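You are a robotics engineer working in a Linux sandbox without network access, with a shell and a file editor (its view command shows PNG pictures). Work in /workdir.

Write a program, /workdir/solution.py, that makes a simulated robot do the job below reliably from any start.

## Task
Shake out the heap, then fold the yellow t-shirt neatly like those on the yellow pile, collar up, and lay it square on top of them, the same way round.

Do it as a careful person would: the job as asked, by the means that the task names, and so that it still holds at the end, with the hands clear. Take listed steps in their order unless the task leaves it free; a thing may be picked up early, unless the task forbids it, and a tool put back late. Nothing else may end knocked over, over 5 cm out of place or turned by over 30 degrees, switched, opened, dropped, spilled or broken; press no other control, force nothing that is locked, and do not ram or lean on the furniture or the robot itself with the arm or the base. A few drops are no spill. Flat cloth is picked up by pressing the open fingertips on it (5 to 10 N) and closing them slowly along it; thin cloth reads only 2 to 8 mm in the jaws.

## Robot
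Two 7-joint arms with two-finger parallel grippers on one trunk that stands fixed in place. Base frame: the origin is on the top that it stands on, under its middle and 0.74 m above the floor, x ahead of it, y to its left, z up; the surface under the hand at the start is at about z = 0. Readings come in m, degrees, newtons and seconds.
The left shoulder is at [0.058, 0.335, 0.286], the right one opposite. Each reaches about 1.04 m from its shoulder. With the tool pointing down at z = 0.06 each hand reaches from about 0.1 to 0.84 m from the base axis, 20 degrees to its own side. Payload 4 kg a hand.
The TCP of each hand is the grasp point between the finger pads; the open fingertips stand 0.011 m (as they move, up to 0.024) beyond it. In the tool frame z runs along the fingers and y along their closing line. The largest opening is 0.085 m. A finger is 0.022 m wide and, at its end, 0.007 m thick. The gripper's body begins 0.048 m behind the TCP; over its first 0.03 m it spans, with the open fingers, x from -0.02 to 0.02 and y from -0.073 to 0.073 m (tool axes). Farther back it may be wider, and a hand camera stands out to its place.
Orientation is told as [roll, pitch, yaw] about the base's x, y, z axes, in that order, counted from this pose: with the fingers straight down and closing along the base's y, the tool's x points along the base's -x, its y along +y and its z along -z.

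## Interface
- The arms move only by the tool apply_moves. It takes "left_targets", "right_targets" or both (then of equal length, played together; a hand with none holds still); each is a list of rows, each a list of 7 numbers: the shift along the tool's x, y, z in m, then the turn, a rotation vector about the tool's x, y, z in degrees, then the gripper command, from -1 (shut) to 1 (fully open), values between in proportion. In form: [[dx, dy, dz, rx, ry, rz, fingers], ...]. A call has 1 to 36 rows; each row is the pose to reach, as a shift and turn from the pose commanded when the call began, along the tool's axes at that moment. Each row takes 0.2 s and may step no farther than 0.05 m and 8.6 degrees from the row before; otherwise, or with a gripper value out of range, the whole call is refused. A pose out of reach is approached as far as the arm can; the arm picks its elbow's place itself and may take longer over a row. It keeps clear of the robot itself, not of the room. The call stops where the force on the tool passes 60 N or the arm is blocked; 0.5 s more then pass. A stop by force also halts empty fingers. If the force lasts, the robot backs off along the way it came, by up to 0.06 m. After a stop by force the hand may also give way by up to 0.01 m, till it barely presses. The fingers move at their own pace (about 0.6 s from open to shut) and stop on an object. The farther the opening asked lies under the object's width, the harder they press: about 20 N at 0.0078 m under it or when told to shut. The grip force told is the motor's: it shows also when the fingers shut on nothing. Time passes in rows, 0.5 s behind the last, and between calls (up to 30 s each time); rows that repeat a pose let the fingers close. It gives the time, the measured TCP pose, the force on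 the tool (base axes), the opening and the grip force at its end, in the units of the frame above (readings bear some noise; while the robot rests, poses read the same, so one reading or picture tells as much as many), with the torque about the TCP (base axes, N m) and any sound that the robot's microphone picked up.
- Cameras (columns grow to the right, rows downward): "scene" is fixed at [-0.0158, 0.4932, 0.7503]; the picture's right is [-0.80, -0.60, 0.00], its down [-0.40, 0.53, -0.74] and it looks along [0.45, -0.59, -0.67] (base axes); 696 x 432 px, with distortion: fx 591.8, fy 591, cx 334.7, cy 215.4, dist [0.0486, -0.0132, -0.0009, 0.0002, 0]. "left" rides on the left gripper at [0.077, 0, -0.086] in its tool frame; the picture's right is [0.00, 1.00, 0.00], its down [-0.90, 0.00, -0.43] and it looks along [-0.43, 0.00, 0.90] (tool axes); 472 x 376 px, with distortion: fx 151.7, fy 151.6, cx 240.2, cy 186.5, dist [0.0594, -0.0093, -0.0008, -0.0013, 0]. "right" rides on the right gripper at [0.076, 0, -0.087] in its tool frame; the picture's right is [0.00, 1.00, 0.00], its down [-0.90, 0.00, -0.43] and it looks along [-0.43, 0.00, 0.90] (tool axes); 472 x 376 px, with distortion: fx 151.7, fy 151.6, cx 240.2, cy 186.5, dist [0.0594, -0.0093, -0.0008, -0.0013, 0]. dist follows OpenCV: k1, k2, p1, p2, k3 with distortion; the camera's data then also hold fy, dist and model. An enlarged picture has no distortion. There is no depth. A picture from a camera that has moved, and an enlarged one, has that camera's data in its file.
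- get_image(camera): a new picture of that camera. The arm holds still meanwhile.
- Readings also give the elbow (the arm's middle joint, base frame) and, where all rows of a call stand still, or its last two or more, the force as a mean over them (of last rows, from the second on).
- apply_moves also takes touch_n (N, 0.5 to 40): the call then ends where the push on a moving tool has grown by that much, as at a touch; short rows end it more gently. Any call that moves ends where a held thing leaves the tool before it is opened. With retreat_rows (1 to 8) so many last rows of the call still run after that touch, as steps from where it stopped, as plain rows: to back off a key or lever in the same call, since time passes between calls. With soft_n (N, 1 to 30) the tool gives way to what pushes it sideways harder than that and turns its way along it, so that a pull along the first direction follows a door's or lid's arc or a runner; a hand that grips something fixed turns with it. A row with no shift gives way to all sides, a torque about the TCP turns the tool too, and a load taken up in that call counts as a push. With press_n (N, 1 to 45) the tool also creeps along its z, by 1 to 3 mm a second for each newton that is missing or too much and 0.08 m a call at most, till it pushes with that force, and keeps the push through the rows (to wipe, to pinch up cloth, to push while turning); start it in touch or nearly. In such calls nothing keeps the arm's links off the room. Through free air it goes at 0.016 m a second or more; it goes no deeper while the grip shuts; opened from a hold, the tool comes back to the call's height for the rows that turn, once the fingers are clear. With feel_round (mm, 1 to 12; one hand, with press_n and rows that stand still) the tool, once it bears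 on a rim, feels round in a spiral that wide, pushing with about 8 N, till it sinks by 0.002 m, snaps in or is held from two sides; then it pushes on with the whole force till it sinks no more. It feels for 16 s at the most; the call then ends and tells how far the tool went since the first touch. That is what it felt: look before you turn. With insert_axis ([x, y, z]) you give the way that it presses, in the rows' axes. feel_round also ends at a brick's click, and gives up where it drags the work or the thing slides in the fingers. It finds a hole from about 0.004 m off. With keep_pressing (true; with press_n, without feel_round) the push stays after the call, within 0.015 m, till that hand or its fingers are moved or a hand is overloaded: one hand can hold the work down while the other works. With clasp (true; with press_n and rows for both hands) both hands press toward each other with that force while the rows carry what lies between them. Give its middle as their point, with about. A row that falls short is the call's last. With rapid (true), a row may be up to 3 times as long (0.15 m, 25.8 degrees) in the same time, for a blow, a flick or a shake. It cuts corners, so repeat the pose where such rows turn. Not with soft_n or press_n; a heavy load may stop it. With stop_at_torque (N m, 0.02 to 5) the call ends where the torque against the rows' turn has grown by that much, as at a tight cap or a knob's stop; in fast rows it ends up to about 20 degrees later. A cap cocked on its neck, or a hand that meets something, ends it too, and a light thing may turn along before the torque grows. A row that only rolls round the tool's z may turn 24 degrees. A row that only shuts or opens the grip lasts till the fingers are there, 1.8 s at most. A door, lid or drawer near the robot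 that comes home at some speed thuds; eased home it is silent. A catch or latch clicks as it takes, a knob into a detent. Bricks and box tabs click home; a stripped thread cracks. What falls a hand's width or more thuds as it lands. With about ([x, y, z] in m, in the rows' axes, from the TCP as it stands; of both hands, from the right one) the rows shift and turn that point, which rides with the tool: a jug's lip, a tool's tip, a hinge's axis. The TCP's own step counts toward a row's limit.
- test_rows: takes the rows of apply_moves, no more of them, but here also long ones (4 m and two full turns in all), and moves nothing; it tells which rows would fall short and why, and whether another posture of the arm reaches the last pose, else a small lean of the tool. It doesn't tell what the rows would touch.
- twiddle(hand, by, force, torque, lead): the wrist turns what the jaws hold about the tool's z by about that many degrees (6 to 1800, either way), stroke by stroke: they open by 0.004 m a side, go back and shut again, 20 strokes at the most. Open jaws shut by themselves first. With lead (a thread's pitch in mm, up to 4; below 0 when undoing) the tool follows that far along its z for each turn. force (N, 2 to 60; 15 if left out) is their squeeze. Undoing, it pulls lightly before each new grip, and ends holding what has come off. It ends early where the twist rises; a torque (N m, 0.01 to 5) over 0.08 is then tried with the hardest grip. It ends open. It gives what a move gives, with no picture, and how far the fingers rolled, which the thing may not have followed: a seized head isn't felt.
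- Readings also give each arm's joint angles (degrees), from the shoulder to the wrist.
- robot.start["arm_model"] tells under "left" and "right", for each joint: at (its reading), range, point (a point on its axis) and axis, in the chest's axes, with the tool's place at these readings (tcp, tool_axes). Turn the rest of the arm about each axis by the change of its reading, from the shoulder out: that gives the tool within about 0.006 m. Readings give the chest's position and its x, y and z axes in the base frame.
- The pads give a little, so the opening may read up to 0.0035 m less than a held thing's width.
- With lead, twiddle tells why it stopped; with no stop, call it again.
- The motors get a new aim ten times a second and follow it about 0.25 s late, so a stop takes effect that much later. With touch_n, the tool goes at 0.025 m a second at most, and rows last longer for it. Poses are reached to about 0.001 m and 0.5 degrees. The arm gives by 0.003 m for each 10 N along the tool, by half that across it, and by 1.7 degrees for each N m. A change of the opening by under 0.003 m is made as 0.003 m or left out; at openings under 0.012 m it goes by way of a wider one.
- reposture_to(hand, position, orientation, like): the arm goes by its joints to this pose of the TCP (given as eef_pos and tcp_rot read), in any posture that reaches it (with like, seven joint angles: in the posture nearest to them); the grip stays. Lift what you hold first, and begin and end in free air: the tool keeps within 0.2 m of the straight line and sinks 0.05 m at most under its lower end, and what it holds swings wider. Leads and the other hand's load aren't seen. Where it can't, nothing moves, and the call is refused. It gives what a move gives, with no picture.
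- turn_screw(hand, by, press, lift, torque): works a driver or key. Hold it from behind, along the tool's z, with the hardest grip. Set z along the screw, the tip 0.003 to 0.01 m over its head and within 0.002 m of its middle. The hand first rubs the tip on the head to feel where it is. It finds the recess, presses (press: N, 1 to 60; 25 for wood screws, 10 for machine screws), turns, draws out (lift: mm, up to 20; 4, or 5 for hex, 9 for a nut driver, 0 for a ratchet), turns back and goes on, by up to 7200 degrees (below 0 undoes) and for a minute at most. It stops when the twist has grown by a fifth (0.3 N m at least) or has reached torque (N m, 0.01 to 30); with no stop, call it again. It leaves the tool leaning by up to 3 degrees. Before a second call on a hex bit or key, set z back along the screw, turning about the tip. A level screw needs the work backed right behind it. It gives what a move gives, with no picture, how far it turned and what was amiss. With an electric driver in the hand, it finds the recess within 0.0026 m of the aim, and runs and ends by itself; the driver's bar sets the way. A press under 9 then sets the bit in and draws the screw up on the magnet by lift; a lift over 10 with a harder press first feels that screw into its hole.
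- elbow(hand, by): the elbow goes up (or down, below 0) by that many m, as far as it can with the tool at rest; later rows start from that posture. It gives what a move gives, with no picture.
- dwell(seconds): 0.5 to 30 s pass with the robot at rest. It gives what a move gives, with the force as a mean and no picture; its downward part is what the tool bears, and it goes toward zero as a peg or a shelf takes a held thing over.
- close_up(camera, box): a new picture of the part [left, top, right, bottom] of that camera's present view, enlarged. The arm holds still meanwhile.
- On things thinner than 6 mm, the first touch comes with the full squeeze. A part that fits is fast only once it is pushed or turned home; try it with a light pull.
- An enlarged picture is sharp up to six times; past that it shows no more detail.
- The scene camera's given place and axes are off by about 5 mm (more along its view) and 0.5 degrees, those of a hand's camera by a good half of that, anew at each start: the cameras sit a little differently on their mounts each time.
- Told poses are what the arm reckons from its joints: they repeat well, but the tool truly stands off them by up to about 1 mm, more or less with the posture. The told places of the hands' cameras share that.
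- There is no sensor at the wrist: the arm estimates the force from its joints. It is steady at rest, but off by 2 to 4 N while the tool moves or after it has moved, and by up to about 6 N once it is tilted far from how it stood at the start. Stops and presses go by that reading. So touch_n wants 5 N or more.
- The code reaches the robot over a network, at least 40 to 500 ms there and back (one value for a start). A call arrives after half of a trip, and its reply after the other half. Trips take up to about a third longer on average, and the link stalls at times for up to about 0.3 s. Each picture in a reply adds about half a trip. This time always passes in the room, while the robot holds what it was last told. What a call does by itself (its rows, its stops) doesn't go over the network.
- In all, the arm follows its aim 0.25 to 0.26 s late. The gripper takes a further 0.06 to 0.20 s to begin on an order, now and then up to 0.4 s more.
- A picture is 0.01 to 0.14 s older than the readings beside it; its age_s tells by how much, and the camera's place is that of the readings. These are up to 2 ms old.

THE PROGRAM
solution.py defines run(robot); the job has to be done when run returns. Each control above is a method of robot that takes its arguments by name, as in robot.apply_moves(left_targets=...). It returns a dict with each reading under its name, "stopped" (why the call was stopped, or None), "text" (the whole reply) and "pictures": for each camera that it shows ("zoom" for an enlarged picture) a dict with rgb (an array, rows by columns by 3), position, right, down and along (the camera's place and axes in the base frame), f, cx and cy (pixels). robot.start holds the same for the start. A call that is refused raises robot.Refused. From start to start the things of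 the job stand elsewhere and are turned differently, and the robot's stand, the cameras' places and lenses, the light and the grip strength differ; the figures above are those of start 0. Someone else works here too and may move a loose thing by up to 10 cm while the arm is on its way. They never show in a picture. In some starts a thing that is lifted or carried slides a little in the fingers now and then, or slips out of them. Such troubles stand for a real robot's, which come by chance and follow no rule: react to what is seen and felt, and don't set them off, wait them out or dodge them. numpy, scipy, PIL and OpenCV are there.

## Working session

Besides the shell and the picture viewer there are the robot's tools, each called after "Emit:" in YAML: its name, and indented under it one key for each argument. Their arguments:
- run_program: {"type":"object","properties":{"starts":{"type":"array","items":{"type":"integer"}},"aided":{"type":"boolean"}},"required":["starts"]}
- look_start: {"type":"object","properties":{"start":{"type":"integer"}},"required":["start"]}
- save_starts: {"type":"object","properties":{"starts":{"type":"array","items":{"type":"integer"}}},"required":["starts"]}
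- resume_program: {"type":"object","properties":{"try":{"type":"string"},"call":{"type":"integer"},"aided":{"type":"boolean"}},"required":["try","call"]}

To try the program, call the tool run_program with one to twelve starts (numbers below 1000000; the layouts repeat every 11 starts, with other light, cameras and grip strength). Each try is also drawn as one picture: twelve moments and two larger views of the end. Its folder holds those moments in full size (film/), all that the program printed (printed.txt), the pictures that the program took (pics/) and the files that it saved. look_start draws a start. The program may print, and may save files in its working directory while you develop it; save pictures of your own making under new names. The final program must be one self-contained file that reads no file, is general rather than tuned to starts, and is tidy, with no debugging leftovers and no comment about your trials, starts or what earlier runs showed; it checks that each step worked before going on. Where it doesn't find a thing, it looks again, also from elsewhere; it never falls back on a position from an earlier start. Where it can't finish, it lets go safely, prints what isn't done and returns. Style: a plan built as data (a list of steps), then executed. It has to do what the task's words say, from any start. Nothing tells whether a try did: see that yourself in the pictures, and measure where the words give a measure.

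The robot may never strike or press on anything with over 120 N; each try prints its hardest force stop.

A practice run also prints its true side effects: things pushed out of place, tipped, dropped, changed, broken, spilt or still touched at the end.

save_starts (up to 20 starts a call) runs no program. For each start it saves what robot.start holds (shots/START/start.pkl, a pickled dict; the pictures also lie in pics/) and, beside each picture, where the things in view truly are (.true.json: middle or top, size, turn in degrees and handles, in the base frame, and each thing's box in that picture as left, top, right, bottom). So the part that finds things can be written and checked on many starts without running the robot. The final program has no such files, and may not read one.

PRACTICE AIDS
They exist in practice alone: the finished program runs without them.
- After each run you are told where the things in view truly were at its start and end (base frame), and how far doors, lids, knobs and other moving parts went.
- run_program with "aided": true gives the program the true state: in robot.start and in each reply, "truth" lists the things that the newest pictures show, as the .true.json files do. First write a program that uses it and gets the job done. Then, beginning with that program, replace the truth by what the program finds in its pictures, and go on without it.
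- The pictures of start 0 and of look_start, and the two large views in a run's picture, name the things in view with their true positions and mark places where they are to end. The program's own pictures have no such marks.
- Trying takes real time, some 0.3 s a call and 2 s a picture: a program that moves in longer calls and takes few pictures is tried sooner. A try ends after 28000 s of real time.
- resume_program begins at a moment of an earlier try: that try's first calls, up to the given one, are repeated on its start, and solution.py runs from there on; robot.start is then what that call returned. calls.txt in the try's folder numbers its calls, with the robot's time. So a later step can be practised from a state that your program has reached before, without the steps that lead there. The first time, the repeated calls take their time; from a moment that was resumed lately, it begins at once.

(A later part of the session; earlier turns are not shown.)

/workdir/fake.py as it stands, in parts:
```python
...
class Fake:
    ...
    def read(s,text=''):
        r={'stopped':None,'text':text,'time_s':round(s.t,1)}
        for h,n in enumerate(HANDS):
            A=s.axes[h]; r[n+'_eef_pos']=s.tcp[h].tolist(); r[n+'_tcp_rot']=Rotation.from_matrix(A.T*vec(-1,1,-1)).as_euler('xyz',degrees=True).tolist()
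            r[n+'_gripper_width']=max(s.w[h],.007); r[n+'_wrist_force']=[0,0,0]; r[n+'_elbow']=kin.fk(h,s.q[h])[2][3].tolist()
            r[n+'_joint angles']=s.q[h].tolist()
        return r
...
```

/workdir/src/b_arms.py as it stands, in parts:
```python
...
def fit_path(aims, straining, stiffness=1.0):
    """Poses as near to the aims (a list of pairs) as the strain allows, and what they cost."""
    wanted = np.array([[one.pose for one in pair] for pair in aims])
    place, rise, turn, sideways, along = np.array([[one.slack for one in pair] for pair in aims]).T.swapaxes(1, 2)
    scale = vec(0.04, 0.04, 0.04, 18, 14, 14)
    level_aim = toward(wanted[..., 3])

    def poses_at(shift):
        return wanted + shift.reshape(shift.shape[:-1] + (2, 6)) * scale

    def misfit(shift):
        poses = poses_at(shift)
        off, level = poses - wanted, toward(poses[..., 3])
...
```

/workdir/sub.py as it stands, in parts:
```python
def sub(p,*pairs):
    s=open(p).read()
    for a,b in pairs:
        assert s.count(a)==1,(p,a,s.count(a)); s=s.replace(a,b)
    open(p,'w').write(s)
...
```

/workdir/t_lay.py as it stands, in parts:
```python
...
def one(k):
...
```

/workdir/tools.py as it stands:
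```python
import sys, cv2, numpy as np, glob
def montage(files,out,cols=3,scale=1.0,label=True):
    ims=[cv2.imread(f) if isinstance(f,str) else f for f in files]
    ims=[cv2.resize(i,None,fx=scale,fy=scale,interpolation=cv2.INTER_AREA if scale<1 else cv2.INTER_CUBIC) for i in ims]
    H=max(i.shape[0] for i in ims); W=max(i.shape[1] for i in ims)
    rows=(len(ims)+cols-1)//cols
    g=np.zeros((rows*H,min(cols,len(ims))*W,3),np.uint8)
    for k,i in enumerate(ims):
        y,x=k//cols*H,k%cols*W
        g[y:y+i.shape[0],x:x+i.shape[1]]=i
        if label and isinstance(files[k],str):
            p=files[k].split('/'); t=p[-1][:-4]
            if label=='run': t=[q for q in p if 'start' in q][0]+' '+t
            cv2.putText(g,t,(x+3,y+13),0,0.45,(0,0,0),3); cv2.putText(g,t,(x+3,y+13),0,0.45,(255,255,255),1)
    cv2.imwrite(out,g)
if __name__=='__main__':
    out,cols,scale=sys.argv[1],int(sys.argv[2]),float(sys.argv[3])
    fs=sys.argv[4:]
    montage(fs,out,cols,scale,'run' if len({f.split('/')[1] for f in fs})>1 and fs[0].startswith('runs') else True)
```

```bash
cd /workdir; cat > ed.py <<'EOF'
from sub import *
sub('src/b_arms.py',
("    place, rise, turn, sideways, along = np.array([[one.slack for one in pair] for pair in aims]).T.swapaxes(1, 2)\n",
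 "    slacks = np.array([[one.slack for one in pair] for pair in aims])\n    place, rise, turn, sideways, along = np.moveaxis(slacks, -1, 0)\n"))
EOF
python3 ed.py; ./build.sh; export OMP_NUM_THREADS=1 OPENBLAS_NUM_THREADS=1; python3 t_lay.py 2>&1 | tail -15; bash fk.sh
```

```text
0 23s n18 zone [ 0.48 -0.02] 30 cramp 7 tips 6 | o0 96 up99 [0.53 0.02] 270 cr4 hem14 sh55 [15, 3, 16, 182] | o1 33 up123 [ 0.38 -0.12] 210 cr4 hem1 sh12 [9, 1, 10, 8]
1 32s n18 zone [0.43 0.21] 315 cramp 3 tips 11 | o0 135 up223 [0.39 0.16] 60 cr23 hem15 sh658 [6, 9, 43, 39] | o1 140 up217 [0.34 0.18] 150 cr26 hem6 sh247 [5, 16, 23, 64]
2 26s n18 zone [0.47 0.16] 315 cramp 0 tips 2 | o0 33 up69 [0.48 0.13] 105 cr1 hem13 sh12 [2, 3, 5, 9] | o1 27 up75 [0.48 0.13] 105 cr1 hem7 sh14 [2, 3, 5, 9]
3 26s n18 zone [0.49 0.19] 165 cramp 0 tips 2 | o0 55 up88 [0.51 0.16] 105 cr1 hem22 sh21 [3, 11, 7, 11] | o1 38 up98 [ 0.36 -0.09] 225 cr7 hem6 sh3 [7, 2, 5, 11]
4 22s n18 zone [ 0.47 -0.01] 180 cramp 0 tips 5 | o0 61 up99 [0.46 0.03] 270 cr0 hem6 sh50 [5, 3, 6, 142] | o1 26 up83 [ 0.35 -0.08] 225 cr4 hem3 sh7 [3, 2, 6, 8]
5 27s n18 zone [0.46 0.37] 345 cramp 0 tips 5 | o0 100 up120 [0.52 0.04] 270 cr7 hem8 sh58 [5, 2, 12, 188] | o1 41 up142 [ 0.36 -0.13] 225 cr17 hem3 sh119 [5, 2, 5, 9]
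6 33s n18 zone [ 0.43 -0.09] 285 cramp 45 tips 10 | o0 278 up246 [ 0.3 -0.1] 270 cr47 hem24 sh111 [7, 21, 37, 3444] | o1 49 up284 [ 0.37 -0.09] 210 cr16 hem2 sh78 [14, 1, 12, 5]
7 26s n18 zone [ 0.36 -0.02] 195 cramp 8 tips 7 | o0 66 up100 [ 0.3  -0.06] 255 cr8 hem10 sh12 [5, 7, 5, 33] | o1 42 up103 [ 0.37 -0.04] 195 cr1 hem1 sh8 [2, 1, 25, 12]
8 28s n18 zone [ 0.43 -0.05] 285 cramp 5 tips 7 | o0 94 up108 [ 0.48 -0.01] 90 cr14 hem5 sh10 [2, 28, 18, 224] | o1 46 up130 [ 0.38 -0.06] 195 cr8 hem2 sh32 [3, 1, 25, 6]
9 31s n18 zone [0.34 0.21] 135 cramp 0 tips 2 | o0 85 up94 [0.41 0.23] 120 cr0 hem33 sh23 [7, 17, 13, 16] | o1 57 up114 [0.41 0.23] 120 cr0 hem5 sh162 [7, 17, 13, 16]
10 29s n18 zone [ 0.44 -0.08] 285 cramp 41 tips 12 | o0 113 up186 [ 0.25 -0.07] 255 cr15 hem6 sh27 [11, 45, 12, 38] | o1 71 up188 [ 0.39 -0.08] 195 cr12 hem5 sh432 [14, 1, 35, 5]
layout 0 face 0 t 255 lays 6 ok
layout 0 face 1 t 287 lays 7 ok
layout 1 face 0 t 277 lays 6 ok
layout 1 face 1 t 299 lays 7 ok
layout 2 face 0 t 260 lays 5 ok
layout 2 face 1 t 297 lays 7 ok
layout 3 face 0 t 256 lays 5 ok
layout 3 face 1 t 313 lays 7 ok
layout 4 face 0 t 208 lays 5 ok
layout 4 face 1 t 284 lays 7 ok
layout 5 face 0 t 270 lays 6 ok
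layout 5 face 1 t 291 lays 7 ok
  strain 3.1 bend- 7 at 12.3 of 14 [[0.237, 0.012, 0.031, 118.75, 22.548, 13.41], [0.427, -0.317, 0.032, 194.672, 10.199, -1.2]]
layout 6 face 0 t 239 lays 5 ok
layout 6 face 1 t 333 lays 8 ok
  strain 3.1 wallR0 197 at 7.0 of 15 [[0.292, -0.048, 0.37, 119.827, 12.853, -19.465], [0.716, 0.065, 0.37, 190.279, 44.74, 13.72]]
  strain 3.1 tallR0 181 at 10.3 of 14 [[0.303, 0.091, 0.089, 133.903, 16.28, 7.627], [0.493, -0.238, 0.09, 164.039, 16.458, -49.364]]
layout 7 face 0 t 233 lays 5 ok
  strain 3.1 tallR11 192 at 12.3 of 14 [[0.479, 0.123, 0.035, 194.761, 6.631, -25.428], [0.546, -0.126, 0.037, 196.928, -8.615, 13.006]]
layout 7 face 1 t 280 lays 7 ok
  strain 4.7 tallR6 187 at 8.3 of 14 [[0.102, -0.075, 0.176, 95.0, -3.365, -8.416], [0.431, -0.265, 0.187, 171.847, 17.455, -12.781]]
  strain 4.1 tallR6 187 at 11.7 of 20 [[0.092, -0.093, 0.195, 95.4, -3.471, -8.359], [0.421, -0.283, 0.201, 183.389, 8.179, -21.943]]
  strain 3.5 tallR6 187 at 15.3 of 25 [[0.098, -0.082, 0.184, 95.589, -6.01, -9.083], [0.427, -0.272, 0.195, 176.034, 18.137, -13.57]]
layout 8 face 0 t 275 lays 6 ok
layout 8 face 1 t 323 lays 7 ok
layout 9 face 0 t 240 lays 5 ok
layout 9 face 1 t 308 lays 7 ok
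layout 10 face 0 t 274 lays 6 ok
layout 10 face 1 t 374 lays 9 ok
  strain 5.2 clutterR0 165 at 11.0 of 12 [[0.223, -0.084, 0.007, 111.346, 0.002, -0.007], [0.287, -0.321, 0.008, 187.21, -11.499, -2.375]]
  strain 5.2 clutterR0 165 at 16.0 of 17 [[0.223, -0.084, 0.007, 111.459, -0.312, 0.801], [0.287, -0.321, 0.008, 187.164, -16.436, -2.642]]
  strain 5.2 clutterR0 165 at 21.0 of 22 [[0.223, -0.084, 0.007, 110.567, -1.874, 5.043], [0.287, -0.321, 0.008, 210.328, -16.843, -10.929]]
  strain 5.2 clutterR0 165 at 11.0 of 12 [[0.222, -0.084, 0.007, 111.131, 0.002, -0.007], [0.287, -0.321, 0.008, 188.244, -11.392, -2.547]]
  strain 5.2 clutterR0 165 at 16.0 of 17 [[0.222, -0.084, 0.007, 111.088, -0.317, 0.829], [0.287, -0.321, 0.008, 198.589, -14.753, -5.879]]
  strain 5.2 clutterR0 165 at 21.0 of 22 [[0.222, -0.084, 0.007, 110.352, -1.865, 5.077], [0.287, -0.321, 0.008, 210.52, -16.84, -10.964]]
```

```bash
cd /workdir; cp core.py solution.py; rm -rf tmp/src_038; cp -r src tmp/src_038; python3 -c "import ast;ast.parse(open('solution.py').read())"; python3 -m pyflakes solution.py 2>&1 | head; wc solution.py
```

```text
python3.13: No module named pyflakes
 1816 10906 89350 solution.py
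```

Emit:
run_program:
  starts: [233,234,235,236,237,238,239,240,241,242,243,244]

```text
start 233: the program ran to its end; ended at 369 s after 150 calls; force stops 0; side effects: none; picture: runs/038_start233/film.png
truly, at the start (base frame, m): yellow t-shirt middle [-0.108, -0.232, 0.035], its own corners (two of the hem, then the upper outer ends) [[-0.156, -0.31, 0.015], [-0.088, -0.26, 0.002], [-0.008, -0.234, 0.001], [-0.2, -0.197, 0.004]], the middle of its top edge [-0.077, -0.143, 0.004], 22% lying open
truly, at the end (base frame, m): yellow t-shirt middle [0.139, 0.115, 0.053], its own corners (two of the hem, then the upper outer ends) [[0.226, 0.054, 0.049], [0.149, 0.018, 0.052], [0.165, 0.128, 0.059], [0.18, 0.134, 0.05]], the middle of its top edge [0.176, 0.035, 0.058], 29% lying open; folded yellow t-shirt middle [0.14, 0.105, 0.03], turned -149.0 degrees; folded yellow t-shirt middle [0.139, 0.114, 0.01], turned -152.0 degrees; cap plate middle [0.251, 0.499, 0.005], turned -49.0 degrees; cap plate middle [0.209, 0.541, 0.005], turned -41.0 degrees; guide fence middle [0.322, 0.569, 0.008], turned -40.0 degrees

start 234: the program ran to its end; ended at 725 s after 301 calls; force stops 0; side effects: none; picture: runs/038_start234/film.png
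truly, at the start (base frame, m): yellow t-shirt middle [-0.097, -0.229, 0.03], its own corners (two of the hem, then the upper outer ends) [[-0.124, -0.281, 0.002], [-0.177, -0.242, 0.002], [-0.156, -0.176, 0.002], [-0.061, -0.231, 0.001]], the middle of its top edge [-0.135, -0.194, 0.038], 20% lying open
truly, at the end (base frame, m): yellow t-shirt middle [0.151, 0.148, 0.054], its own corners (two of the hem, then the upper outer ends) [[0.263, 0.124, 0.054], [0.199, 0.053, 0.055], [0.136, 0.152, 0.054], [0.182, 0.199, 0.054]], the middle of its top edge [0.225, 0.103, 0.047], 28% lying open; folded yellow t-shirt middle [0.159, 0.14, 0.03], turned -129.0 degrees; folded yellow t-shirt middle [0.159, 0.148, 0.01], turned -132.0 degrees; cap plate middle [0.251, 0.499, 0.005], turned -49.0 degrees; cap plate middle [0.209, 0.541, 0.005], turned -41.0 degrees; guide fence middle [0.322, 0.569, 0.008], turned -40.0 degrees

start 235: the program ran to its end; ended at 265 s after 117 calls; force stops 0; side effects: none; picture: runs/038_start235/film.png
truly, at the start (base frame, m): yellow t-shirt middle [0.287, -0.241, 0.035], its own corners (two of the hem, then the upper outer ends) [[0.309, -0.33, 0.015], [0.322, -0.246, 0.002], [0.359, -0.171, 0.001], [0.198, -0.28, 0.004]], the middle of its top edge [0.247, -0.155, 0.004], 22% lying open; folded yellow t-shirt middle [0.172, 0.154, 0.03], turned -87.0 degrees; folded yellow t-shirt middle [0.166, 0.158, 0.01], turned -89.0 degrees; steel collar middle [0.348, -0.42, 0.006], turned -94.0 degrees; moistener foot middle [0.238, -0.42, 0.008], turned -90.0 degrees
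truly, at the end (base frame, m): yellow t-shirt middle [0.163, 0.148, 0.054], its own corners (two of the hem, then the upper outer ends) [[0.244, 0.204, 0.049], [0.248, 0.111, 0.047], [0.159, 0.104, 0.049], [0.163, 0.165, 0.045]], the middle of its top edge [0.255, 0.158, 0.042], 28% lying open; folded yellow t-shirt middle [0.172, 0.154, 0.03], turned -87.0 degrees; folded yellow t-shirt middle [0.166, 0.158, 0.01], turned -89.0 degrees; moistener foot middle [0.238, -0.42, 0.008], turned -90.0 degrees; steel collar middle [0.348, -0.42, 0.006], turned -94.0 degrees; white roller middle [0.306, -0.55, 0.022], turned 1.0 degrees; blue well middle [0.223, -0.55, 0.026], turned -87.0 degrees; roller chock middle [0.308, -0.55, 0.006], turned -90.0 degrees; felt wick middle [0.383, -0.55, 0.009], turned -90.0 degrees

start 236: the program ran to its end; ended at 432 s after 170 calls; force stops 0; side effects: none; picture: runs/038_start236/film.png
truly, at the start (base frame, m): yellow t-shirt middle [0.278, -0.239, 0.035], its own corners (two of the hem, then the upper outer ends) [[0.257, -0.15, 0.015], [0.244, -0.234, 0.002], [0.206, -0.309, 0.001], [0.368, -0.2, 0.004]], the middle of its top edge [0.319, -0.325, 0.004], 22% lying open; folded yellow t-shirt middle [0.232, 0.144, 0.03], turned -112.0 degrees; steel collar middle [0.348, -0.42, 0.006], turned -94.0 degrees; moistener leaflet middle [0.571, -0.545, 0.133], turned -90.0 degrees; folded yellow t-shirt middle [0.224, 0.15, 0.01], turned -115.0 degrees; moistener foot middle [0.238, -0.42, 0.008], turned -90.0 degrees; felt wick middle [0.383, -0.55, 0.009], turned -90.0 degrees; white roller middle [0.306, -0.55, 0.022], turned 1.0 degrees
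truly, at the end (base frame, m): yellow t-shirt middle [0.221, 0.136, 0.053], its own corners (two of the hem, then the upper outer ends) [[0.33, 0.157, 0.048], [0.292, 0.055, 0.052], [0.195, 0.091, 0.05], [0.266, 0.151, 0.045]], the middle of its top edge [0.302, 0.094, 0.048], 30% lying open; folded yellow t-shirt middle [0.229, 0.142, 0.03], turned -111.0 degrees; folded yellow t-shirt middle [0.223, 0.15, 0.01], turned -115.0 degrees; moistener foot middle [0.238, -0.42, 0.008], turned -90.0 degrees; steel collar middle [0.348, -0.42, 0.006], turned -94.0 degrees; white roller middle [0.306, -0.55, 0.022], turned 1.0 degrees; blue well middle [0.223, -0.55, 0.026], turned -87.0 degrees; roller chock middle [0.308, -0.55, 0.006], turned -90.0 degrees; felt wick middle [0.383, -0.55, 0.009], turned -90.0 degrees

start 237: the program ran to its end; ended at 362 s after 159 calls; force stops 0; side effects: none; picture: runs/038_start237/film.png
truly, at the start (base frame, m): yellow t-shirt middle [0.243, -0.181, 0.03], its own corners (two of the hem, then the upper outer ends) [[0.262, -0.237, 0.002], [0.196, -0.246, 0.002], [0.163, -0.185, 0.002], [0.27, -0.156, 0.001]], the middle of its top edge [0.191, -0.183, 0.038], 20% lying open; folded yellow t-shirt middle [0.312, 0.201, 0.03], turned -78.0 degrees; folded yellow t-shirt middle [0.305, 0.208, 0.01], turned -81.0 degrees
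truly, at the end (base frame, m): yellow t-shirt middle [0.306, 0.195, 0.054], its own corners (two of the hem, then the upper outer ends) [[0.395, 0.253, 0.048], [0.408, 0.186, 0.052], [0.302, 0.18, 0.055], [0.278, 0.237, 0.05]], the middle of its top edge [0.394, 0.225, 0.048], 27% lying open; folded yellow t-shirt middle [0.312, 0.201, 0.03], turned -78.0 degrees; folded yellow t-shirt middle [0.305, 0.208, 0.01], turned -81.0 degrees; steel collar middle [0.298, -0.37, 0.006], turned -94.0 degrees; white roller middle [0.256, -0.5, 0.022], turned 1.0 degrees; moistener foot middle [0.188, -0.37, 0.008], turned -90.0 degrees; blue well middle [0.173, -0.5, 0.026], turned -87.0 degrees; roller chock middle [0.258, -0.5, 0.006], turned -90.0 degrees; felt wick middle [0.333, -0.5, 0.009], turned -90.0 degrees; moistener leaflet middle [0.521, -0.495, 0.133], turned -90.0 degrees

start 238: the program ran to its end; ended at 969 s after 461 calls; force stops 0; side effects: none; picture: runs/038_start238/film.png
truly, at the start (base frame, m): yellow t-shirt middle [0.243, -0.181, 0.03], its own corners (two of the hem, then the upper outer ends) [[0.262, -0.236, 0.002], [0.196, -0.246, 0.002], [0.164, -0.185, 0.002], [0.27, -0.156, 0.001]], the middle of its top edge [0.191, -0.183, 0.038], 20% lying open; folded yellow t-shirt middle [0.373, 0.265, 0.03], turned -59.0 degrees; folded yellow t-shirt middle [0.364, 0.265, 0.01], turned -62.0 degrees; steel collar middle [0.298, -0.37, 0.006], turned -94.0 degrees
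truly, at the end (base frame, m): yellow t-shirt middle [0.374, 0.263, 0.054], its own corners (two of the hem, then the upper outer ends) [[0.43, 0.33, 0.048], [0.474, 0.279, 0.05], [0.41, 0.234, 0.049], [0.377, 0.275, 0.053]], the middle of its top edge [0.455, 0.3, 0.044], 27% lying open; folded yellow t-shirt middle [0.373, 0.265, 0.03], turned -59.0 degrees; folded yellow t-shirt middle [0.364, 0.265, 0.01], turned -62.0 degrees; steel collar middle [0.298, -0.37, 0.006], turned -94.0 degrees; white roller middle [0.257, -0.5, 0.022], turned 1.0 degrees; moistener foot middle [0.188, -0.37, 0.008], turned -90.0 degrees; blue well middle [0.173, -0.5, 0.026], turned -87.0 degrees; roller chock middle [0.258, -0.5, 0.006], turned -90.0 degrees; felt wick middle [0.333, -0.5, 0.009], turned -90.0 degrees; moistener leaflet middle [0.522, -0.495, 0.133], turned -90.0 degrees
Could not see that it lies smooth and square (the shirt on the pile is creased). Going back to: shake out the heap.

start 239: the program ran to its end; ended at 340 s after 143 calls; force stops 0; side effects: none; picture: runs/038_start239/film.png
truly, at the start (base frame, m): yellow t-shirt middle [0.223, -0.199, 0.03], its own corners (two of the hem, then the upper outer ends) [[0.204, -0.144, 0.002], [0.27, -0.134, 0.002], [0.302, -0.195, 0.002], [0.196, -0.224, 0.001]], the middle of its top edge [0.275, -0.197, 0.038], 21% lying open; folded yellow t-shirt middle [0.315, 0.254, 0.03], turned -70.0 degrees; folded yellow t-shirt middle [0.307, 0.26, 0.01], turned -73.0 degrees
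truly, at the end (base frame, m): yellow t-shirt middle [0.307, 0.249, 0.055], its own corners (two of the hem, then the upper outer ends) [[0.373, 0.303, 0.054], [0.394, 0.241, 0.057], [0.329, 0.222, 0.049], [0.278, 0.305, 0.05]], the middle of its top edge [0.396, 0.275, 0.042], 27% lying open; folded yellow t-shirt middle [0.315, 0.254, 0.03], turned -70.0 degrees; folded yellow t-shirt middle [0.307, 0.26, 0.01], turned -73.0 degrees; steel collar middle [0.298, -0.37, 0.006], turned -94.0 degrees; white roller middle [0.256, -0.5, 0.022], turned 1.0 degrees; moistener foot middle [0.188, -0.37, 0.008], turned -90.0 degrees; blue well middle [0.173, -0.5, 0.026], turned -87.0 degrees; roller chock middle [0.258, -0.5, 0.006], turned -90.0 degrees; felt wick middle [0.333, -0.5, 0.009], turned -90.0 degrees; moistener leaflet middle [0.521, -0.495, 0.133], turned -90.0 degrees

start 240: the program ran to its end; ended at 678 s after 300 calls; force stops 0; side effects: none; picture: runs/038_start240/film.png
truly, at the start (base frame, m): yellow t-shirt middle [0.288, 0.059, 0.035], its own corners (two of the hem, then the upper outer ends) [[0.309, -0.03, 0.015], [0.322, 0.054, 0.002], [0.36, 0.129, 0.001], [0.198, 0.02, 0.004]], the middle of its top edge [0.247, 0.145, 0.004], 22% lying open; steel collar middle [0.348, -0.12, 0.006], turned -94.0 degrees; moistener foot middle [0.238, -0.12, 0.008], turned -90.0 degrees; folded yellow t-shirt middle [0.176, 0.514, 0.03], turned -96.0 degrees; white roller middle [0.306, -0.25, 0.022], turned 1.0 degrees; moistener leaflet middle [0.572, -0.245, 0.133], turned -90.0 degrees; felt wick middle [0.383, -0.25, 0.009], turned -90.0 degrees; folded yellow t-shirt middle [0.17, 0.519, 0.01], turned -99.0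 degrees; roller chock middle [0.308, -0.25, 0.006], turned -90.0 degrees; blue well middle [0.223, -0.25, 0.026], turned -87.0 degrees
truly, at the end (base frame, m): yellow t-shirt middle [0.166, 0.517, 0.055], its own corners (two of the hem, then the upper outer ends) [[0.258, 0.531, 0.056], [0.247, 0.472, 0.051], [0.155, 0.482, 0.058], [0.158, 0.576, 0.051]], the middle of its top edge [0.26, 0.508, 0.046], 26% lying open; folded yellow t-shirt middle [0.176, 0.514, 0.03], turned -96.0 degrees; folded yellow t-shirt middle [0.17, 0.519, 0.01], turned -99.0 degrees; blue cloth middle [0.303, -0.414, 0.029], its own corners [[0.263, -0.399, 0.005], [0.306, -0.514, 0.007], [0.25, -0.428, 0.044], [0.272, -0.324, 0.016]], 20% lying open; white roller middle [0.306, -0.25, 0.022], turned 1.0 degrees; green tray middle [0.296, -0.443, 0.011], turned -83.0 degrees; blue well middle [0.223, -0.25, 0.026], turned -87.0 degrees; roller chock middle [0.308, -0.25, 0.006], turned -90.0 degrees; felt wick middle [0.383, -0.25, 0.009], turned -90.0 degrees
Could not take up the folded shirt (a hand has lost its cloth). Going back to: see that the shirt is folded.
Could not see that the shirt is folded (the shirt is not folded neatly). Going back to: spread the shirt face down.

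start 241: the program ran to its end; ended at 304 s after 133 calls; force stops 0; side effects: none; picture: runs/038_start241/film.png
truly, at the start (base frame, m): yellow t-shirt middle [0.228, -0.189, 0.035], its own corners (two of the hem, then the upper outer ends) [[0.207, -0.1, 0.015], [0.194, -0.184, 0.002], [0.156, -0.259, 0.001], [0.318, -0.15, 0.004]], the middle of its top edge [0.269, -0.275, 0.004], 22% lying open; folded yellow t-shirt middle [0.361, 0.22, 0.03], turned -83.0 degrees; folded yellow t-shirt middle [0.355, 0.227, 0.01], turned -85.0 degrees; steel collar middle [0.298, -0.37, 0.006], turned -94.0 degrees
truly, at the end (base frame, m): yellow t-shirt middle [0.35, 0.213, 0.054], its own corners (two of the hem, then the upper outer ends) [[0.442, 0.28, 0.051], [0.449, 0.189, 0.047], [0.349, 0.172, 0.05], [0.321, 0.279, 0.049]], the middle of its top edge [0.44, 0.219, 0.053], 29% lying open; folded yellow t-shirt middle [0.361, 0.22, 0.03], turned -83.0 degrees; folded yellow t-shirt middle [0.355, 0.227, 0.01], turned -85.0 degrees; steel collar middle [0.298, -0.37, 0.006], turned -94.0 degrees; white roller middle [0.256, -0.5, 0.022], turned 1.0 degrees; moistener foot middle [0.188, -0.37, 0.008], turned -90.0 degrees; blue well middle [0.173, -0.5, 0.026], turned -87.0 degrees; felt wick middle [0.333, -0.5, 0.009], turned -90.0 degrees; roller chock middle [0.258, -0.5, 0.006], turned -90.0 degrees; moistener leaflet middle [0.521, -0.495, 0.133], turned -90.0 degrees

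start 242: the program ran to its end; ended at 357 s after 144 calls; force stops 0; side effects: none; picture: runs/038_start242/film.png
truly, at the start (base frame, m): yellow t-shirt middle [0.273, -0.249, 0.03], its own corners (two of the hem, then the upper outer ends) [[0.254, -0.194, 0.002], [0.319, -0.184, 0.002], [0.352, -0.245, 0.002], [0.246, -0.274, 0.001]], the middle of its top edge [0.325, -0.247, 0.038], 21% lying open; folded yellow t-shirt middle [0.256, 0.16, 0.03], turned -82.0 degrees; folded yellow t-shirt middle [0.25, 0.167, 0.01], turned -85.0 degrees
truly, at the end (base frame, m): yellow t-shirt middle [0.247, 0.16, 0.053], its own corners (two of the hem, then the upper outer ends) [[0.331, 0.225, 0.051], [0.342, 0.132, 0.05], [0.244, 0.196, 0.066], [0.244, 0.21, 0.057]], the middle of its top edge [0.34, 0.165, 0.047], 29% lying open; folded yellow t-shirt middle [0.256, 0.16, 0.03], turned -82.0 degrees; folded yellow t-shirt middle [0.25, 0.167, 0.01], turned -85.0 degrees; moistener foot middle [0.238, -0.42, 0.008], turned -90.0 degrees; steel collar middle [0.348, -0.42, 0.006], turned -94.0 degrees; white roller middle [0.306, -0.55, 0.022], turned 1.0 degrees; blue well middle [0.223, -0.55, 0.026], turned -87.0 degrees; roller chock middle [0.308, -0.55, 0.006], turned -90.0 degrees; felt wick middle [0.383, -0.55, 0.009], turned -90.0 degrees

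start 243: the program ran to its end; ended at 1872 s after 871 calls; force stops 0; side effects: none; picture: runs/038_start243/film.png
truly, at the start (base frame, m): yellow t-shirt middle [0.273, 0.051, 0.03], its own corners (two of the hem, then the upper outer ends) [[0.254, 0.106, 0.002], [0.32, 0.116, 0.002], [0.353, 0.055, 0.002], [0.246, 0.026, 0.001]], the middle of its top edge [0.325, 0.053, 0.038], 21% lying open; steel collar middle [0.348, -0.12, 0.006], turned -94.0 degrees; folded yellow t-shirt middle [0.244, 0.489, 0.03], turned -119.0 degrees; moistener foot middle [0.238, -0.12, 0.008], turned -90.0 degrees; folded yellow t-shirt middle [0.236, 0.497, 0.01], turned -122.0 degrees; white roller middle [0.306, -0.25, 0.022], turned 1.0 degrees; felt wick middle [0.383, -0.25, 0.009], turned -90.0 degrees; moistener leaflet middle [0.572, -0.245, 0.133], turned -90.0 degrees; roller chock middle [0.308, -0.25, 0.006], turned -90.0 degrees; blue well middle [0.223, -0.25, 0.026], turned -87.0 degrees
truly, at the end (base frame, m): yellow t-shirt middle [0.24, 0.492, 0.055], its own corners (two of the hem, then the upper outer ends) [[0.336, 0.483, 0.048], [0.29, 0.407, 0.048], [0.21, 0.466, 0.046], [0.255, 0.539, 0.049]], the middle of its top edge [0.319, 0.45, 0.048], 29% lying open; folded yellow t-shirt middle [0.244, 0.488, 0.03], turned -119.0 degrees; folded yellow t-shirt middle [0.236, 0.497, 0.01], turned -122.0 degrees; blue cloth middle [0.309, -0.412, 0.027], its own corners [[0.264, -0.399, 0.005], [0.306, -0.516, 0.006], [0.268, -0.431, 0.049], [0.284, -0.315, 0.014]], 22% lying open; white roller middle [0.306, -0.25, 0.022], turned 1.0 degrees; green tray middle [0.322, -0.432, 0.011], turned -98.0 degrees; blue well middle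 [0.223, -0.25, 0.026], turned -87.0 degrees; roller chock middle [0.308, -0.25, 0.006], turned -90.0 degrees; felt wick middle [0.383, -0.25, 0.009], turned -90.0 degrees
Could not see that it lies smooth and square (the shirt on the pile is creased). Going back to: shake out the heap.
Could not see that it lies smooth and square (the shirt on the pile is creased). Going back to: shake out the heap.
Could not see that it lies smooth and square (the shirt on the pile is creased). Going back to: shake out the heap.

start 244: the program ran to its end; ended at 832 s after 339 calls; force stops 0; side effects: none; picture: runs/038_start244/film.png
truly, at the start (base frame, m): yellow t-shirt middle [-0.108, -0.232, 0.035], its own corners (two of the hem, then the upper outer ends) [[-0.156, -0.31, 0.015], [-0.088, -0.26, 0.002], [-0.008, -0.234, 0.001], [-0.2, -0.197, 0.004]], the middle of its top edge [-0.077, -0.143, 0.004], 22% lying open; folded yellow t-shirt middle [0.14, 0.105, 0.03], turned -149.0 degrees
truly, at the end (base frame, m): yellow t-shirt middle [0.135, 0.119, 0.054], its own corners (two of the hem, then the upper outer ends) [[0.206, 0.05, 0.05], [0.155, 0.026, 0.049], [0.09, 0.089, 0.049], [0.153, 0.169, 0.049]], the middle of its top edge [0.195, 0.041, 0.048], 28% lying open; folded yellow t-shirt middle [0.14, 0.105, 0.03], turned -149.0 degrees; folded yellow t-shirt middle [0.139, 0.114, 0.01], turned -152.0 degrees; cap plate middle [0.251, 0.499, 0.005], turned -49.0 degrees; cap plate middle [0.209, 0.541, 0.005], turned -41.0 degrees; guide fence middle [0.322, 0.569, 0.008], turned -40.0 degrees
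Could not see that it lies smooth and square (the shirt on the pile is creased). Going back to: shake out the heap.
```

```bash
cd /workdir; export OMP_NUM_THREADS=1 OPENBLAS_NUM_THREADS=1; cat t_f2.py; cat t_sz.py; cat t_sz2.py; python3 t_f2.py 038
```

```text
"""finals of self-contained runs"""
import sys,glob,pickle,re,geo,os
from core import *
from tools import montage
import multiprocessing as mp
def one(d):
    fs=sorted(glob.glob(d+'/pics/*.png'),key=lambda f:int(os.path.basename(f).split('_')[0]))[3:]
    err=mounting_errors([geo.load(f) for f in fs[:10]])
    Z=[]
    for a,b in zip(fs,fs[1:]):
        if b.endswith('zoom.png'):
            h=int(a.endswith('right.png')); Z.append((os.path.basename(b)[:-9],h,corrected(geo.load(b),err[h])))
    # pile
    def aimed(p,z):
        H,W=p['rgb'].shape[:2]; r=p['along']+p['right']*(W/2-p['cx'])/p['f']+p['down']*(H/2-p['cy'])/p['f']
        return (p['position']+r*(z-p['position'][2])/r[2])[:2]
    pile=None; out=[]
    for i,(n,h,p) in enumerate(Z):
        if pile is None:
            o=find_outline(p,aimed(p,.03),.03,.27); pile=o and as_folded(o,PILE_TOP,.04) or None
            continue
        if i+1<len(Z) and Z[i+1][1]==h and abs(length(Z[i+1][2]['position']-p['position'])-.08)<.01 and length(aimed(p,.04)-pile.centre)<.07:
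            out.append((d[5:]+'.'+n,p,Z[i+1][2],pile,Z))
    return [o[:4] for o in out],(d,Z,pile)
if __name__=='__main__':
    ds=[d for run in sys.argv[1:] for d in sorted(glob.glob(f'runs/{run}_start*'))]
    res=mp.Pool(2).map(one,ds,1); keep=[k for r in res for k in r[0]]
    pickle.dump(keep,open('tmp/finals2.pkl','wb')); pickle.dump([r[1] for r in res],open('tmp/zooms.pkl','wb'))
    ims=[]
    for name,pic,b,pile in keep:
        o=find_outline(pic,pile.centre,.055,.27); grid=Grid(pile,.11,.001); inset=(PILE_SIZE/2-abs(pile.local(grid.xy))).min(-1); H=heights(grid,(pic,b))-PILE_TOP; th=H[inset>.028]
        loc=pile.local(o.edge); top=as_folded(o,.06,.03)
        print(name,'q98 %.3f med %.3f'%(np.quantile(th,.98),np.median(th)),'cr %.3f'%crease_contrast(pic,pile,.065),'sq %.2f'%o.squareness(),'over',(loc.max(0)-PILE_SIZE/2).round(3),(-loc.min(0)-PILE_SIZE/2).round(3),top and round(wrapped(top.angle-pile.angle)),faults_on_pile(o,b,pile))
        im=np.ascontiguousarray(Grid(pile,.125,.00114).view(pic,.06)[0][::-1,::-1,::-1][:220,:220]); cv2.putText(im,f"{name[9:]}",(2,14),0,.45,(255,255,255),1)
        ims+=[im,cv2.applyColorMap(np.clip(H[::-1,::-1][:220,:220]/.055*255,0,255).astype('u1'),cv2.COLORMAP_JET)]
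    montage(ims,'tmp/m.png',8,.95)
"""finals of self-contained runs with the pile's rectangle and size measures"""
import pickle
from core import *
from tools import montage
keep=pickle.load(open('tmp/finals2.pkl','rb')); last={}
for k in keep: last[k[0].split('.')[0]]=k
ims=[]
for name,pic,b,pile in last.values():
    grid=Grid(pile,.11,.001); H=heights(grid,(pic,b))-PILE_TOP; loc=pile.local(grid.xy)
    m=H>.005; from scipy import ndimage as N
    lab,n=N.label(N.binary_opening(m,iterations=3)); m=lab==lab[110,110]
    m&=is_yellow(grid.view(pic,.055)[0])
    L=[np.ptp(loc[m&(abs(loc[...,1]-v)<.004)][:,0]) for v in (-.065,-.04,0,.04,.065)]
    W=[np.ptp(loc[m&(abs(loc[...,0]-u)<.004)][:,1]) for u in (-.06,0,.05)]
    print(name,np.round(L,3),np.round(W,3),loc[m].min(0).round(3),loc[m].max(0).round(3))
    im=np.ascontiguousarray(Grid(pile,.125,.0008).view(pic,.055)[0][::-1,::-1,::-1]); c=im.shape[0]//2
    cv2.rectangle(im,(c-112,c-124),(c+112,c+124),(255,0,0),1); cv2.putText(im,name[9:],(2,14),0,.45,(255,255,255),1); ims.append(im)
montage(ims,'tmp/m.png',4,1)
import pickle,sys
from core import *
for f in sys.argv[1:]:
  for name,pic,b,pile in pickle.load(open(f,'rb')):
    grid=Grid(pile,.11,.001); th=heights(grid,(pic,b))-PILE_TOP; loc=pile.local(grid.xy)
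    m=(th>.004)&is_yellow(grid.view(pic,.055)[0])
    L=m[:,(abs(loc[0,:,1])<.06)].sum(0)*grid.cell; W=m[(abs(loc[:,0,0])<.06)].sum(1)*grid.cell
    print(name,'L',np.quantile(L,[.5,.8]).round(3),'W',np.quantile(W,[.5,.8]).round(3),'q98 %.3f'%np.quantile(th[(PILE_SIZE/2-abs(loc)).min(-1)>.028],.98))
038_start233.177 q98 0.036 med 0.024 cr 0.055 sq 0.91 over [-0.007  0.006] [-0.006 -0.   ] 0 []
038_start234.341 q98 0.040 med 0.030 cr 0.159 sq 0.91 over [-0.006  0.004] [-0.005  0.001] 3 []
038_start235.141 q98 0.028 med 0.022 cr 0.042 sq 0.91 over [-0.004 -0.001] [-0.004  0.001] 1 []
038_start236.198 q98 0.036 med 0.024 cr 0.032 sq 0.90 over [-0.007 -0.005] [-0.005  0.012] 1 []
038_start237.187 q98 0.038 med 0.028 cr 0.037 sq 0.88 over [ 0.005 -0.006] [-0.007  0.006] 3 []
038_start238.212 q98 0.034 med 0.028 cr 0.259 sq 0.88 over [-0.007 -0.002] [-0.005 -0.002] -1 ['creased']
038_start238.507 q98 0.032 med 0.024 cr 0.074 sq 0.88 over [-0.001 -0.007] [-0.013  0.002] 0 []
038_start239.168 q98 0.036 med 0.030 cr 0.076 sq 0.90 over [-0.009 -0.005] [-0.003  0.003] -1 []
038_start240.339 q98 0.038 med 0.028 cr 0.056 sq 0.87 over [-0.001 -0.001] [-0.004 -0.006] -1 []
038_start241.157 q98 0.038 med 0.028 cr 0.070 sq 0.92 over [-0.008 -0.003] [-0.004  0.005] 1 []
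038_start242.171 q98 0.036 med 0.026 cr 0.053 sq 0.91 over [-0.004 -0.   ] [-0.003  0.001] 1 []
038_start243.252 q98 0.038 med 0.028 cr 0.167 sq 0.92 over [-0.003  0.008] [-0.007 -0.009] -2 ['creased']
038_start243.448 q98 0.036 med 0.028 cr 0.208 sq 0.90 over [0.004 0.003] [-0.011 -0.007] -2 ['creased']
038_start243.747 q98 0.044 med 0.030 cr 0.175 sq 0.90 over [ 0.003 -0.005] [-0.007 -0.007] 0 ['creased']
038_start243.929 q98 0.038 med 0.030 cr 0.154 sq 0.89 over [0.006 0.001] [-0.01   0.003] -2 []
038_start244.217 q98 0.036 med 0.024 cr 0.201 sq 0.91 over [-0.006  0.01 ] [-0.007  0.005] 2 ['creased']
038_start244.383 q98 0.038 med 0.024 cr 0.102 sq 0.88 over [-0.002  0.006] [-0.002 -0.004] 3 []
```

View /workdir/tmp/m.png

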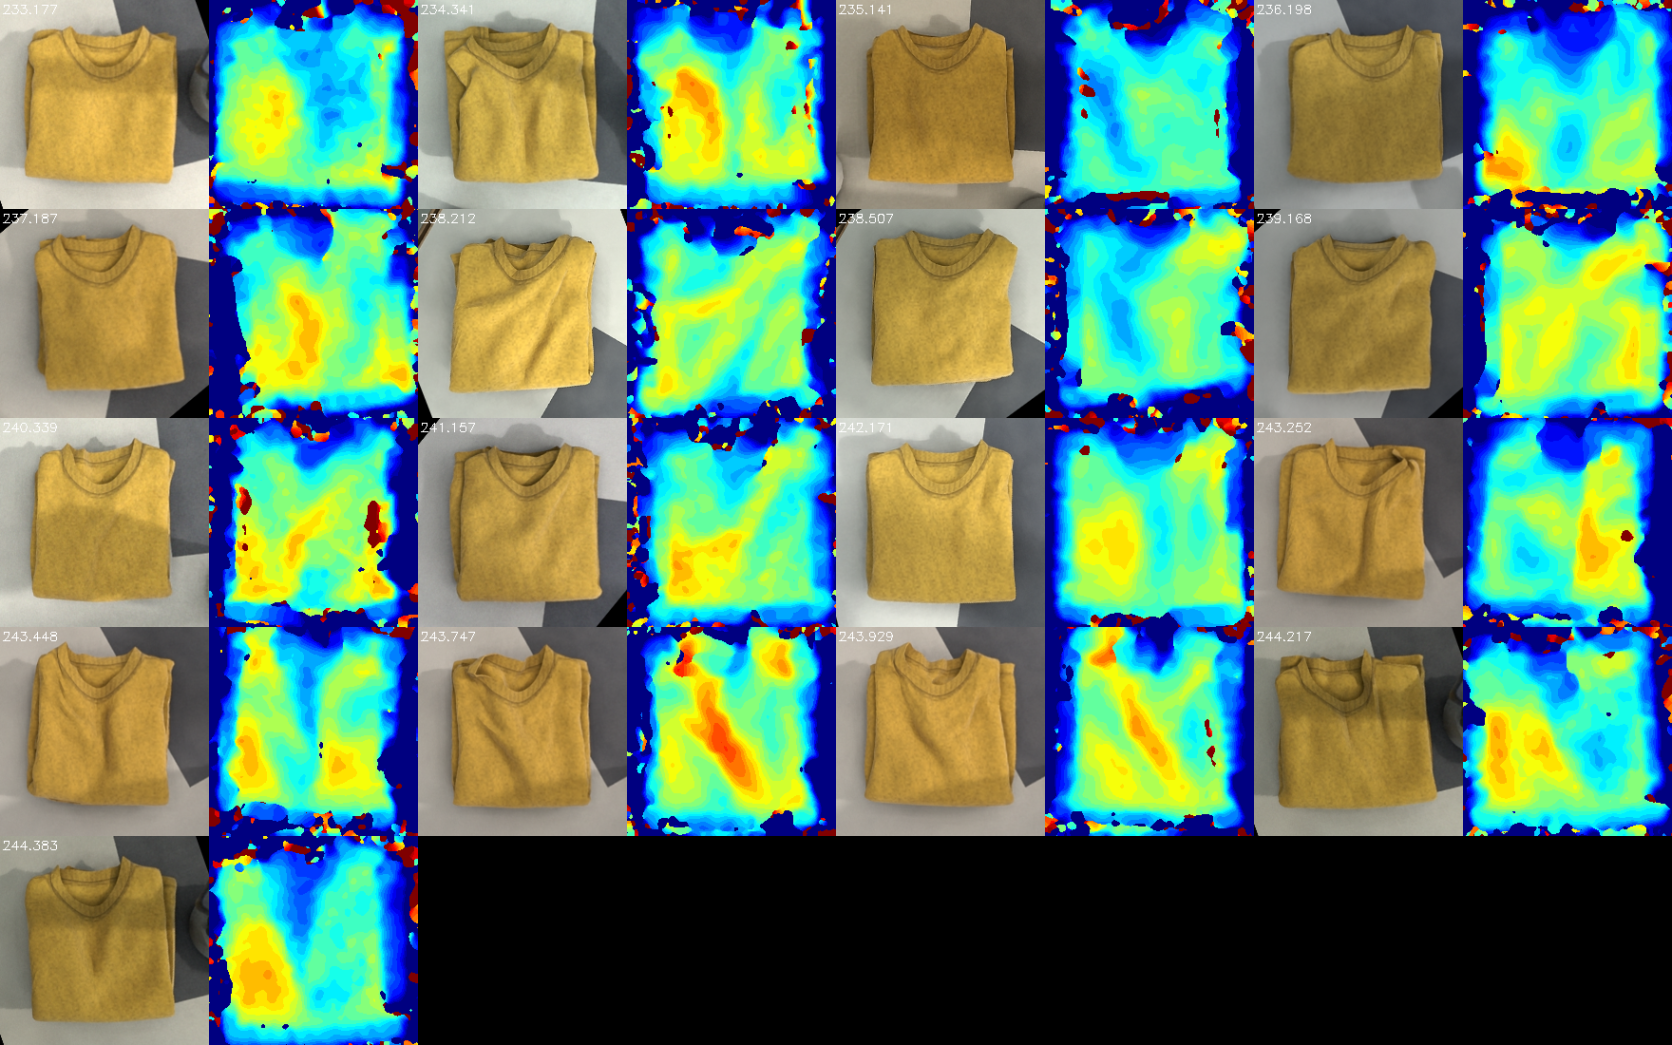

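```bash
cd /workdir; export OMP_NUM_THREADS=1 OPENBLAS_NUM_THREADS=1; python3 t_sz2.py tmp/finals2.pkl; python3 t_sz.py; grep -n "PILE_SIZE *=\|PILE_SIZE,.*=" src/*.py
```

```text
038_start233.177 L [0.178 0.183] W [0.183 0.185] q98 0.036
038_start234.341 L [0.181 0.185] W [0.18  0.181] q98 0.040
038_start235.141 L [0.179 0.186] W [0.176 0.178] q98 0.028
038_start236.198 L [0.176 0.178] W [0.183 0.184] q98 0.036
038_start237.187 L [0.184 0.188] W [0.166 0.167] q98 0.038
038_start238.212 L [0.173 0.179] W [0.166 0.168] q98 0.034
038_start238.507 L [0.177 0.179] W [0.167 0.168] q98 0.032
038_start239.168 L [0.178 0.182] W [0.17  0.171] q98 0.036
038_start240.339 L [0.182 0.184] W [0.163 0.166] q98 0.038
038_start241.157 L [0.18  0.183] W [0.176 0.178] q98 0.038
038_start242.171 L [0.183 0.188] W [0.176 0.177] q98 0.036
038_start243.252 L [0.181 0.185] W [0.174 0.176] q98 0.038
038_start243.448 L [0.182 0.186] W [0.167 0.169] q98 0.036
038_start243.747 L [0.182 0.185] W [0.165 0.166] q98 0.044
038_start243.929 L [0.182 0.188] W [0.181 0.182] q98 0.038
038_start244.217 L [0.181 0.182] W [0.183 0.186] q98 0.036
038_start244.383 L [0.185 0.189] W [0.177 0.179] q98 0.038
038_start233.177 [0.18  0.187 0.176 0.185 0.179] [0.177 0.186 0.182] [-0.094 -0.09 ] [0.094 0.096]
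038_start234.341 [0.178 0.186 0.182 0.184 0.186] [0.17 0.18 0.18] [-0.095 -0.091] [0.096 0.094]
038_start235.141 [0.182 0.192 0.162 0.181 0.183] [0.168 0.167 0.178] [-0.096 -0.09 ] [0.097 0.089]
038_start236.198 [0.183 0.18  0.175 0.174 0.171] [0.183 0.18  0.184] [-0.093 -0.101] [0.094 0.085]
038_start237.187 [0.182 0.195 0.182 0.184 0.183] [0.174 0.166 0.163] [-0.093 -0.097] [0.106 0.084]
038_start238.507 [0.176 0.178 0.174 0.183 0.176] [0.168 0.166 0.168] [-0.087 -0.093] [0.1   0.083]
038_start239.168 [0.175 0.175 0.176 0.19  0.176] [0.171 0.17  0.173] [-0.097 -0.093] [0.094 0.085]
038_start240.339 [0.181 0.19  0.18  0.188 0.177] [0.167 0.165 0.163] [-0.096 -0.084] [0.098 0.089]
038_start241.157 [0.183 0.181 0.179 0.182 0.18 ] [0.175 0.177 0.176] [-0.096 -0.095] [0.093 0.087]
038_start242.171 [0.185 0.188 0.18  0.19  0.179] [0.178 0.173 0.175] [-0.097 -0.09 ] [0.099 0.09 ]
038_start243.929 [0.177 0.187 0.177 0.194 0.184] [0.177 0.18  0.177] [-0.09  -0.092] [0.107 0.091]
038_start244.383 [0.181 0.188 0.184 0.188 0.182] [0.17  0.178 0.181] [-0.098 -0.087] [0.1   0.095]
src/e_cloth.py:4:PILE_SIZE = vec(0.2, 0.18)           # a folded shirt: collar to fold, side to side
```

View /workdir/tmp/m.png

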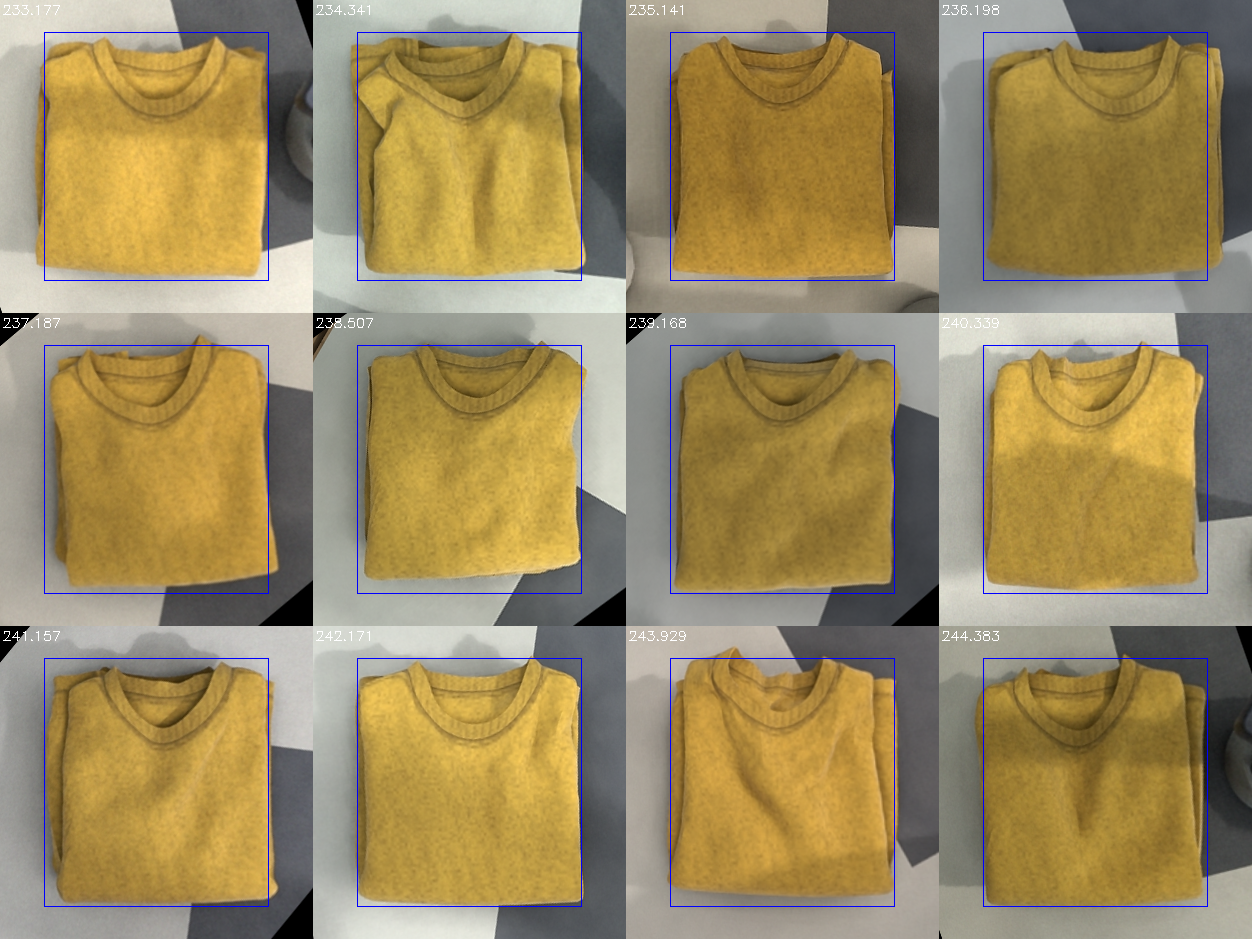

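```bash
cd /workdir; ls runs/038_start240; head -c 1500 runs/038_start240/calls.txt; echo; for d in runs/038_start*; do echo "$d: $(grep -ci 'left the\|slip\|thud\|stopp\|refus' $d/calls.txt)"; done; grep -hi 'left the\|slip\|thud\|stopp\|refus' runs/038_start*/calls.txt | cut -c1-220 | head -40; cmp solution.py runs/038_start240/solution.py && echo same
```

```text
calls.txt
film
film.png
pics
printed.txt
solution.py
1 2.0 s apply_moves
2 4.5 s apply_moves
3 4.6 s get_image
4 4.8 s get_image
5 8.3 s apply_moves
6 8.5 s get_image
7 8.7 s get_image
8 11.0 s apply_moves
9 11.2 s get_image
10 11.4 s get_image
11 12.8 s apply_moves
12 12.9 s get_image
13 13.1 s get_image
14 14.4 s apply_moves
15 14.5 s get_image
16 14.7 s get_image
17 23.2 s apply_moves
18 23.4 s get_image
19 23.6 s close_up
20 26.6 s apply_moves
21 26.8 s get_image
22 27.0 s close_up
23 60.3 s apply_moves
24 63.2 s apply_moves
25 66.7 s apply_moves
26 69.2 s apply_moves
27 73.8 s apply_moves
28 75.1 s apply_moves
29 76.7 s apply_moves
30 79.6 s apply_moves
31 79.8 s get_image
32 80.0 s close_up
33 83.3 s apply_moves
34 86.8 s apply_moves
35 90.3 s apply_moves
36 92.9 s apply_moves
37 98.0 s apply_moves
38 99.3 s apply_moves
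39 100.7 s apply_moves
40 103.8 s apply_moves
41 104.0 s get_image
42 104.2 s close_up
43 108.8 s apply_moves
44 122.8 s apply_moves
45 126.1 s apply_moves
46 127.1 s apply_moves
47 128.2 s apply_moves
48 129.2 s apply_moves
49 130.3 s apply_moves
50 131.4 s apply_moves
51 133.5 s apply_moves
52 137.8 s apply_moves
53 139.0 s apply_moves
54 140.7 s apply_moves
55 144.5 s apply_moves
56 144.7 s get_image
57 144.9 s close_up
58 146.1 s apply_moves
59 146.3 s get_image
60 146.5 s close_up
61 151.1 s apply_moves
62 155.2 s apply_moves
63 159.2 s apply_moves
64 161.0 s apply_moves
65 162.1 s apply_moves
66 163.2 s apply_moves
67 165.2 s apply_moves
68 169.5 s apply_moves
69 170.6 s elbow
70 172.4 s apply_moves

runs/038_start233: 0
runs/038_start234: 0
runs/038_start235: 0
runs/038_start236: 0
runs/038_start237: 0
runs/038_start238: 0
runs/038_start239: 0
runs/038_start240: 0
runs/038_start241: 0
runs/038_start242: 0
runs/038_start243: 0
runs/038_start244: 0
same
```

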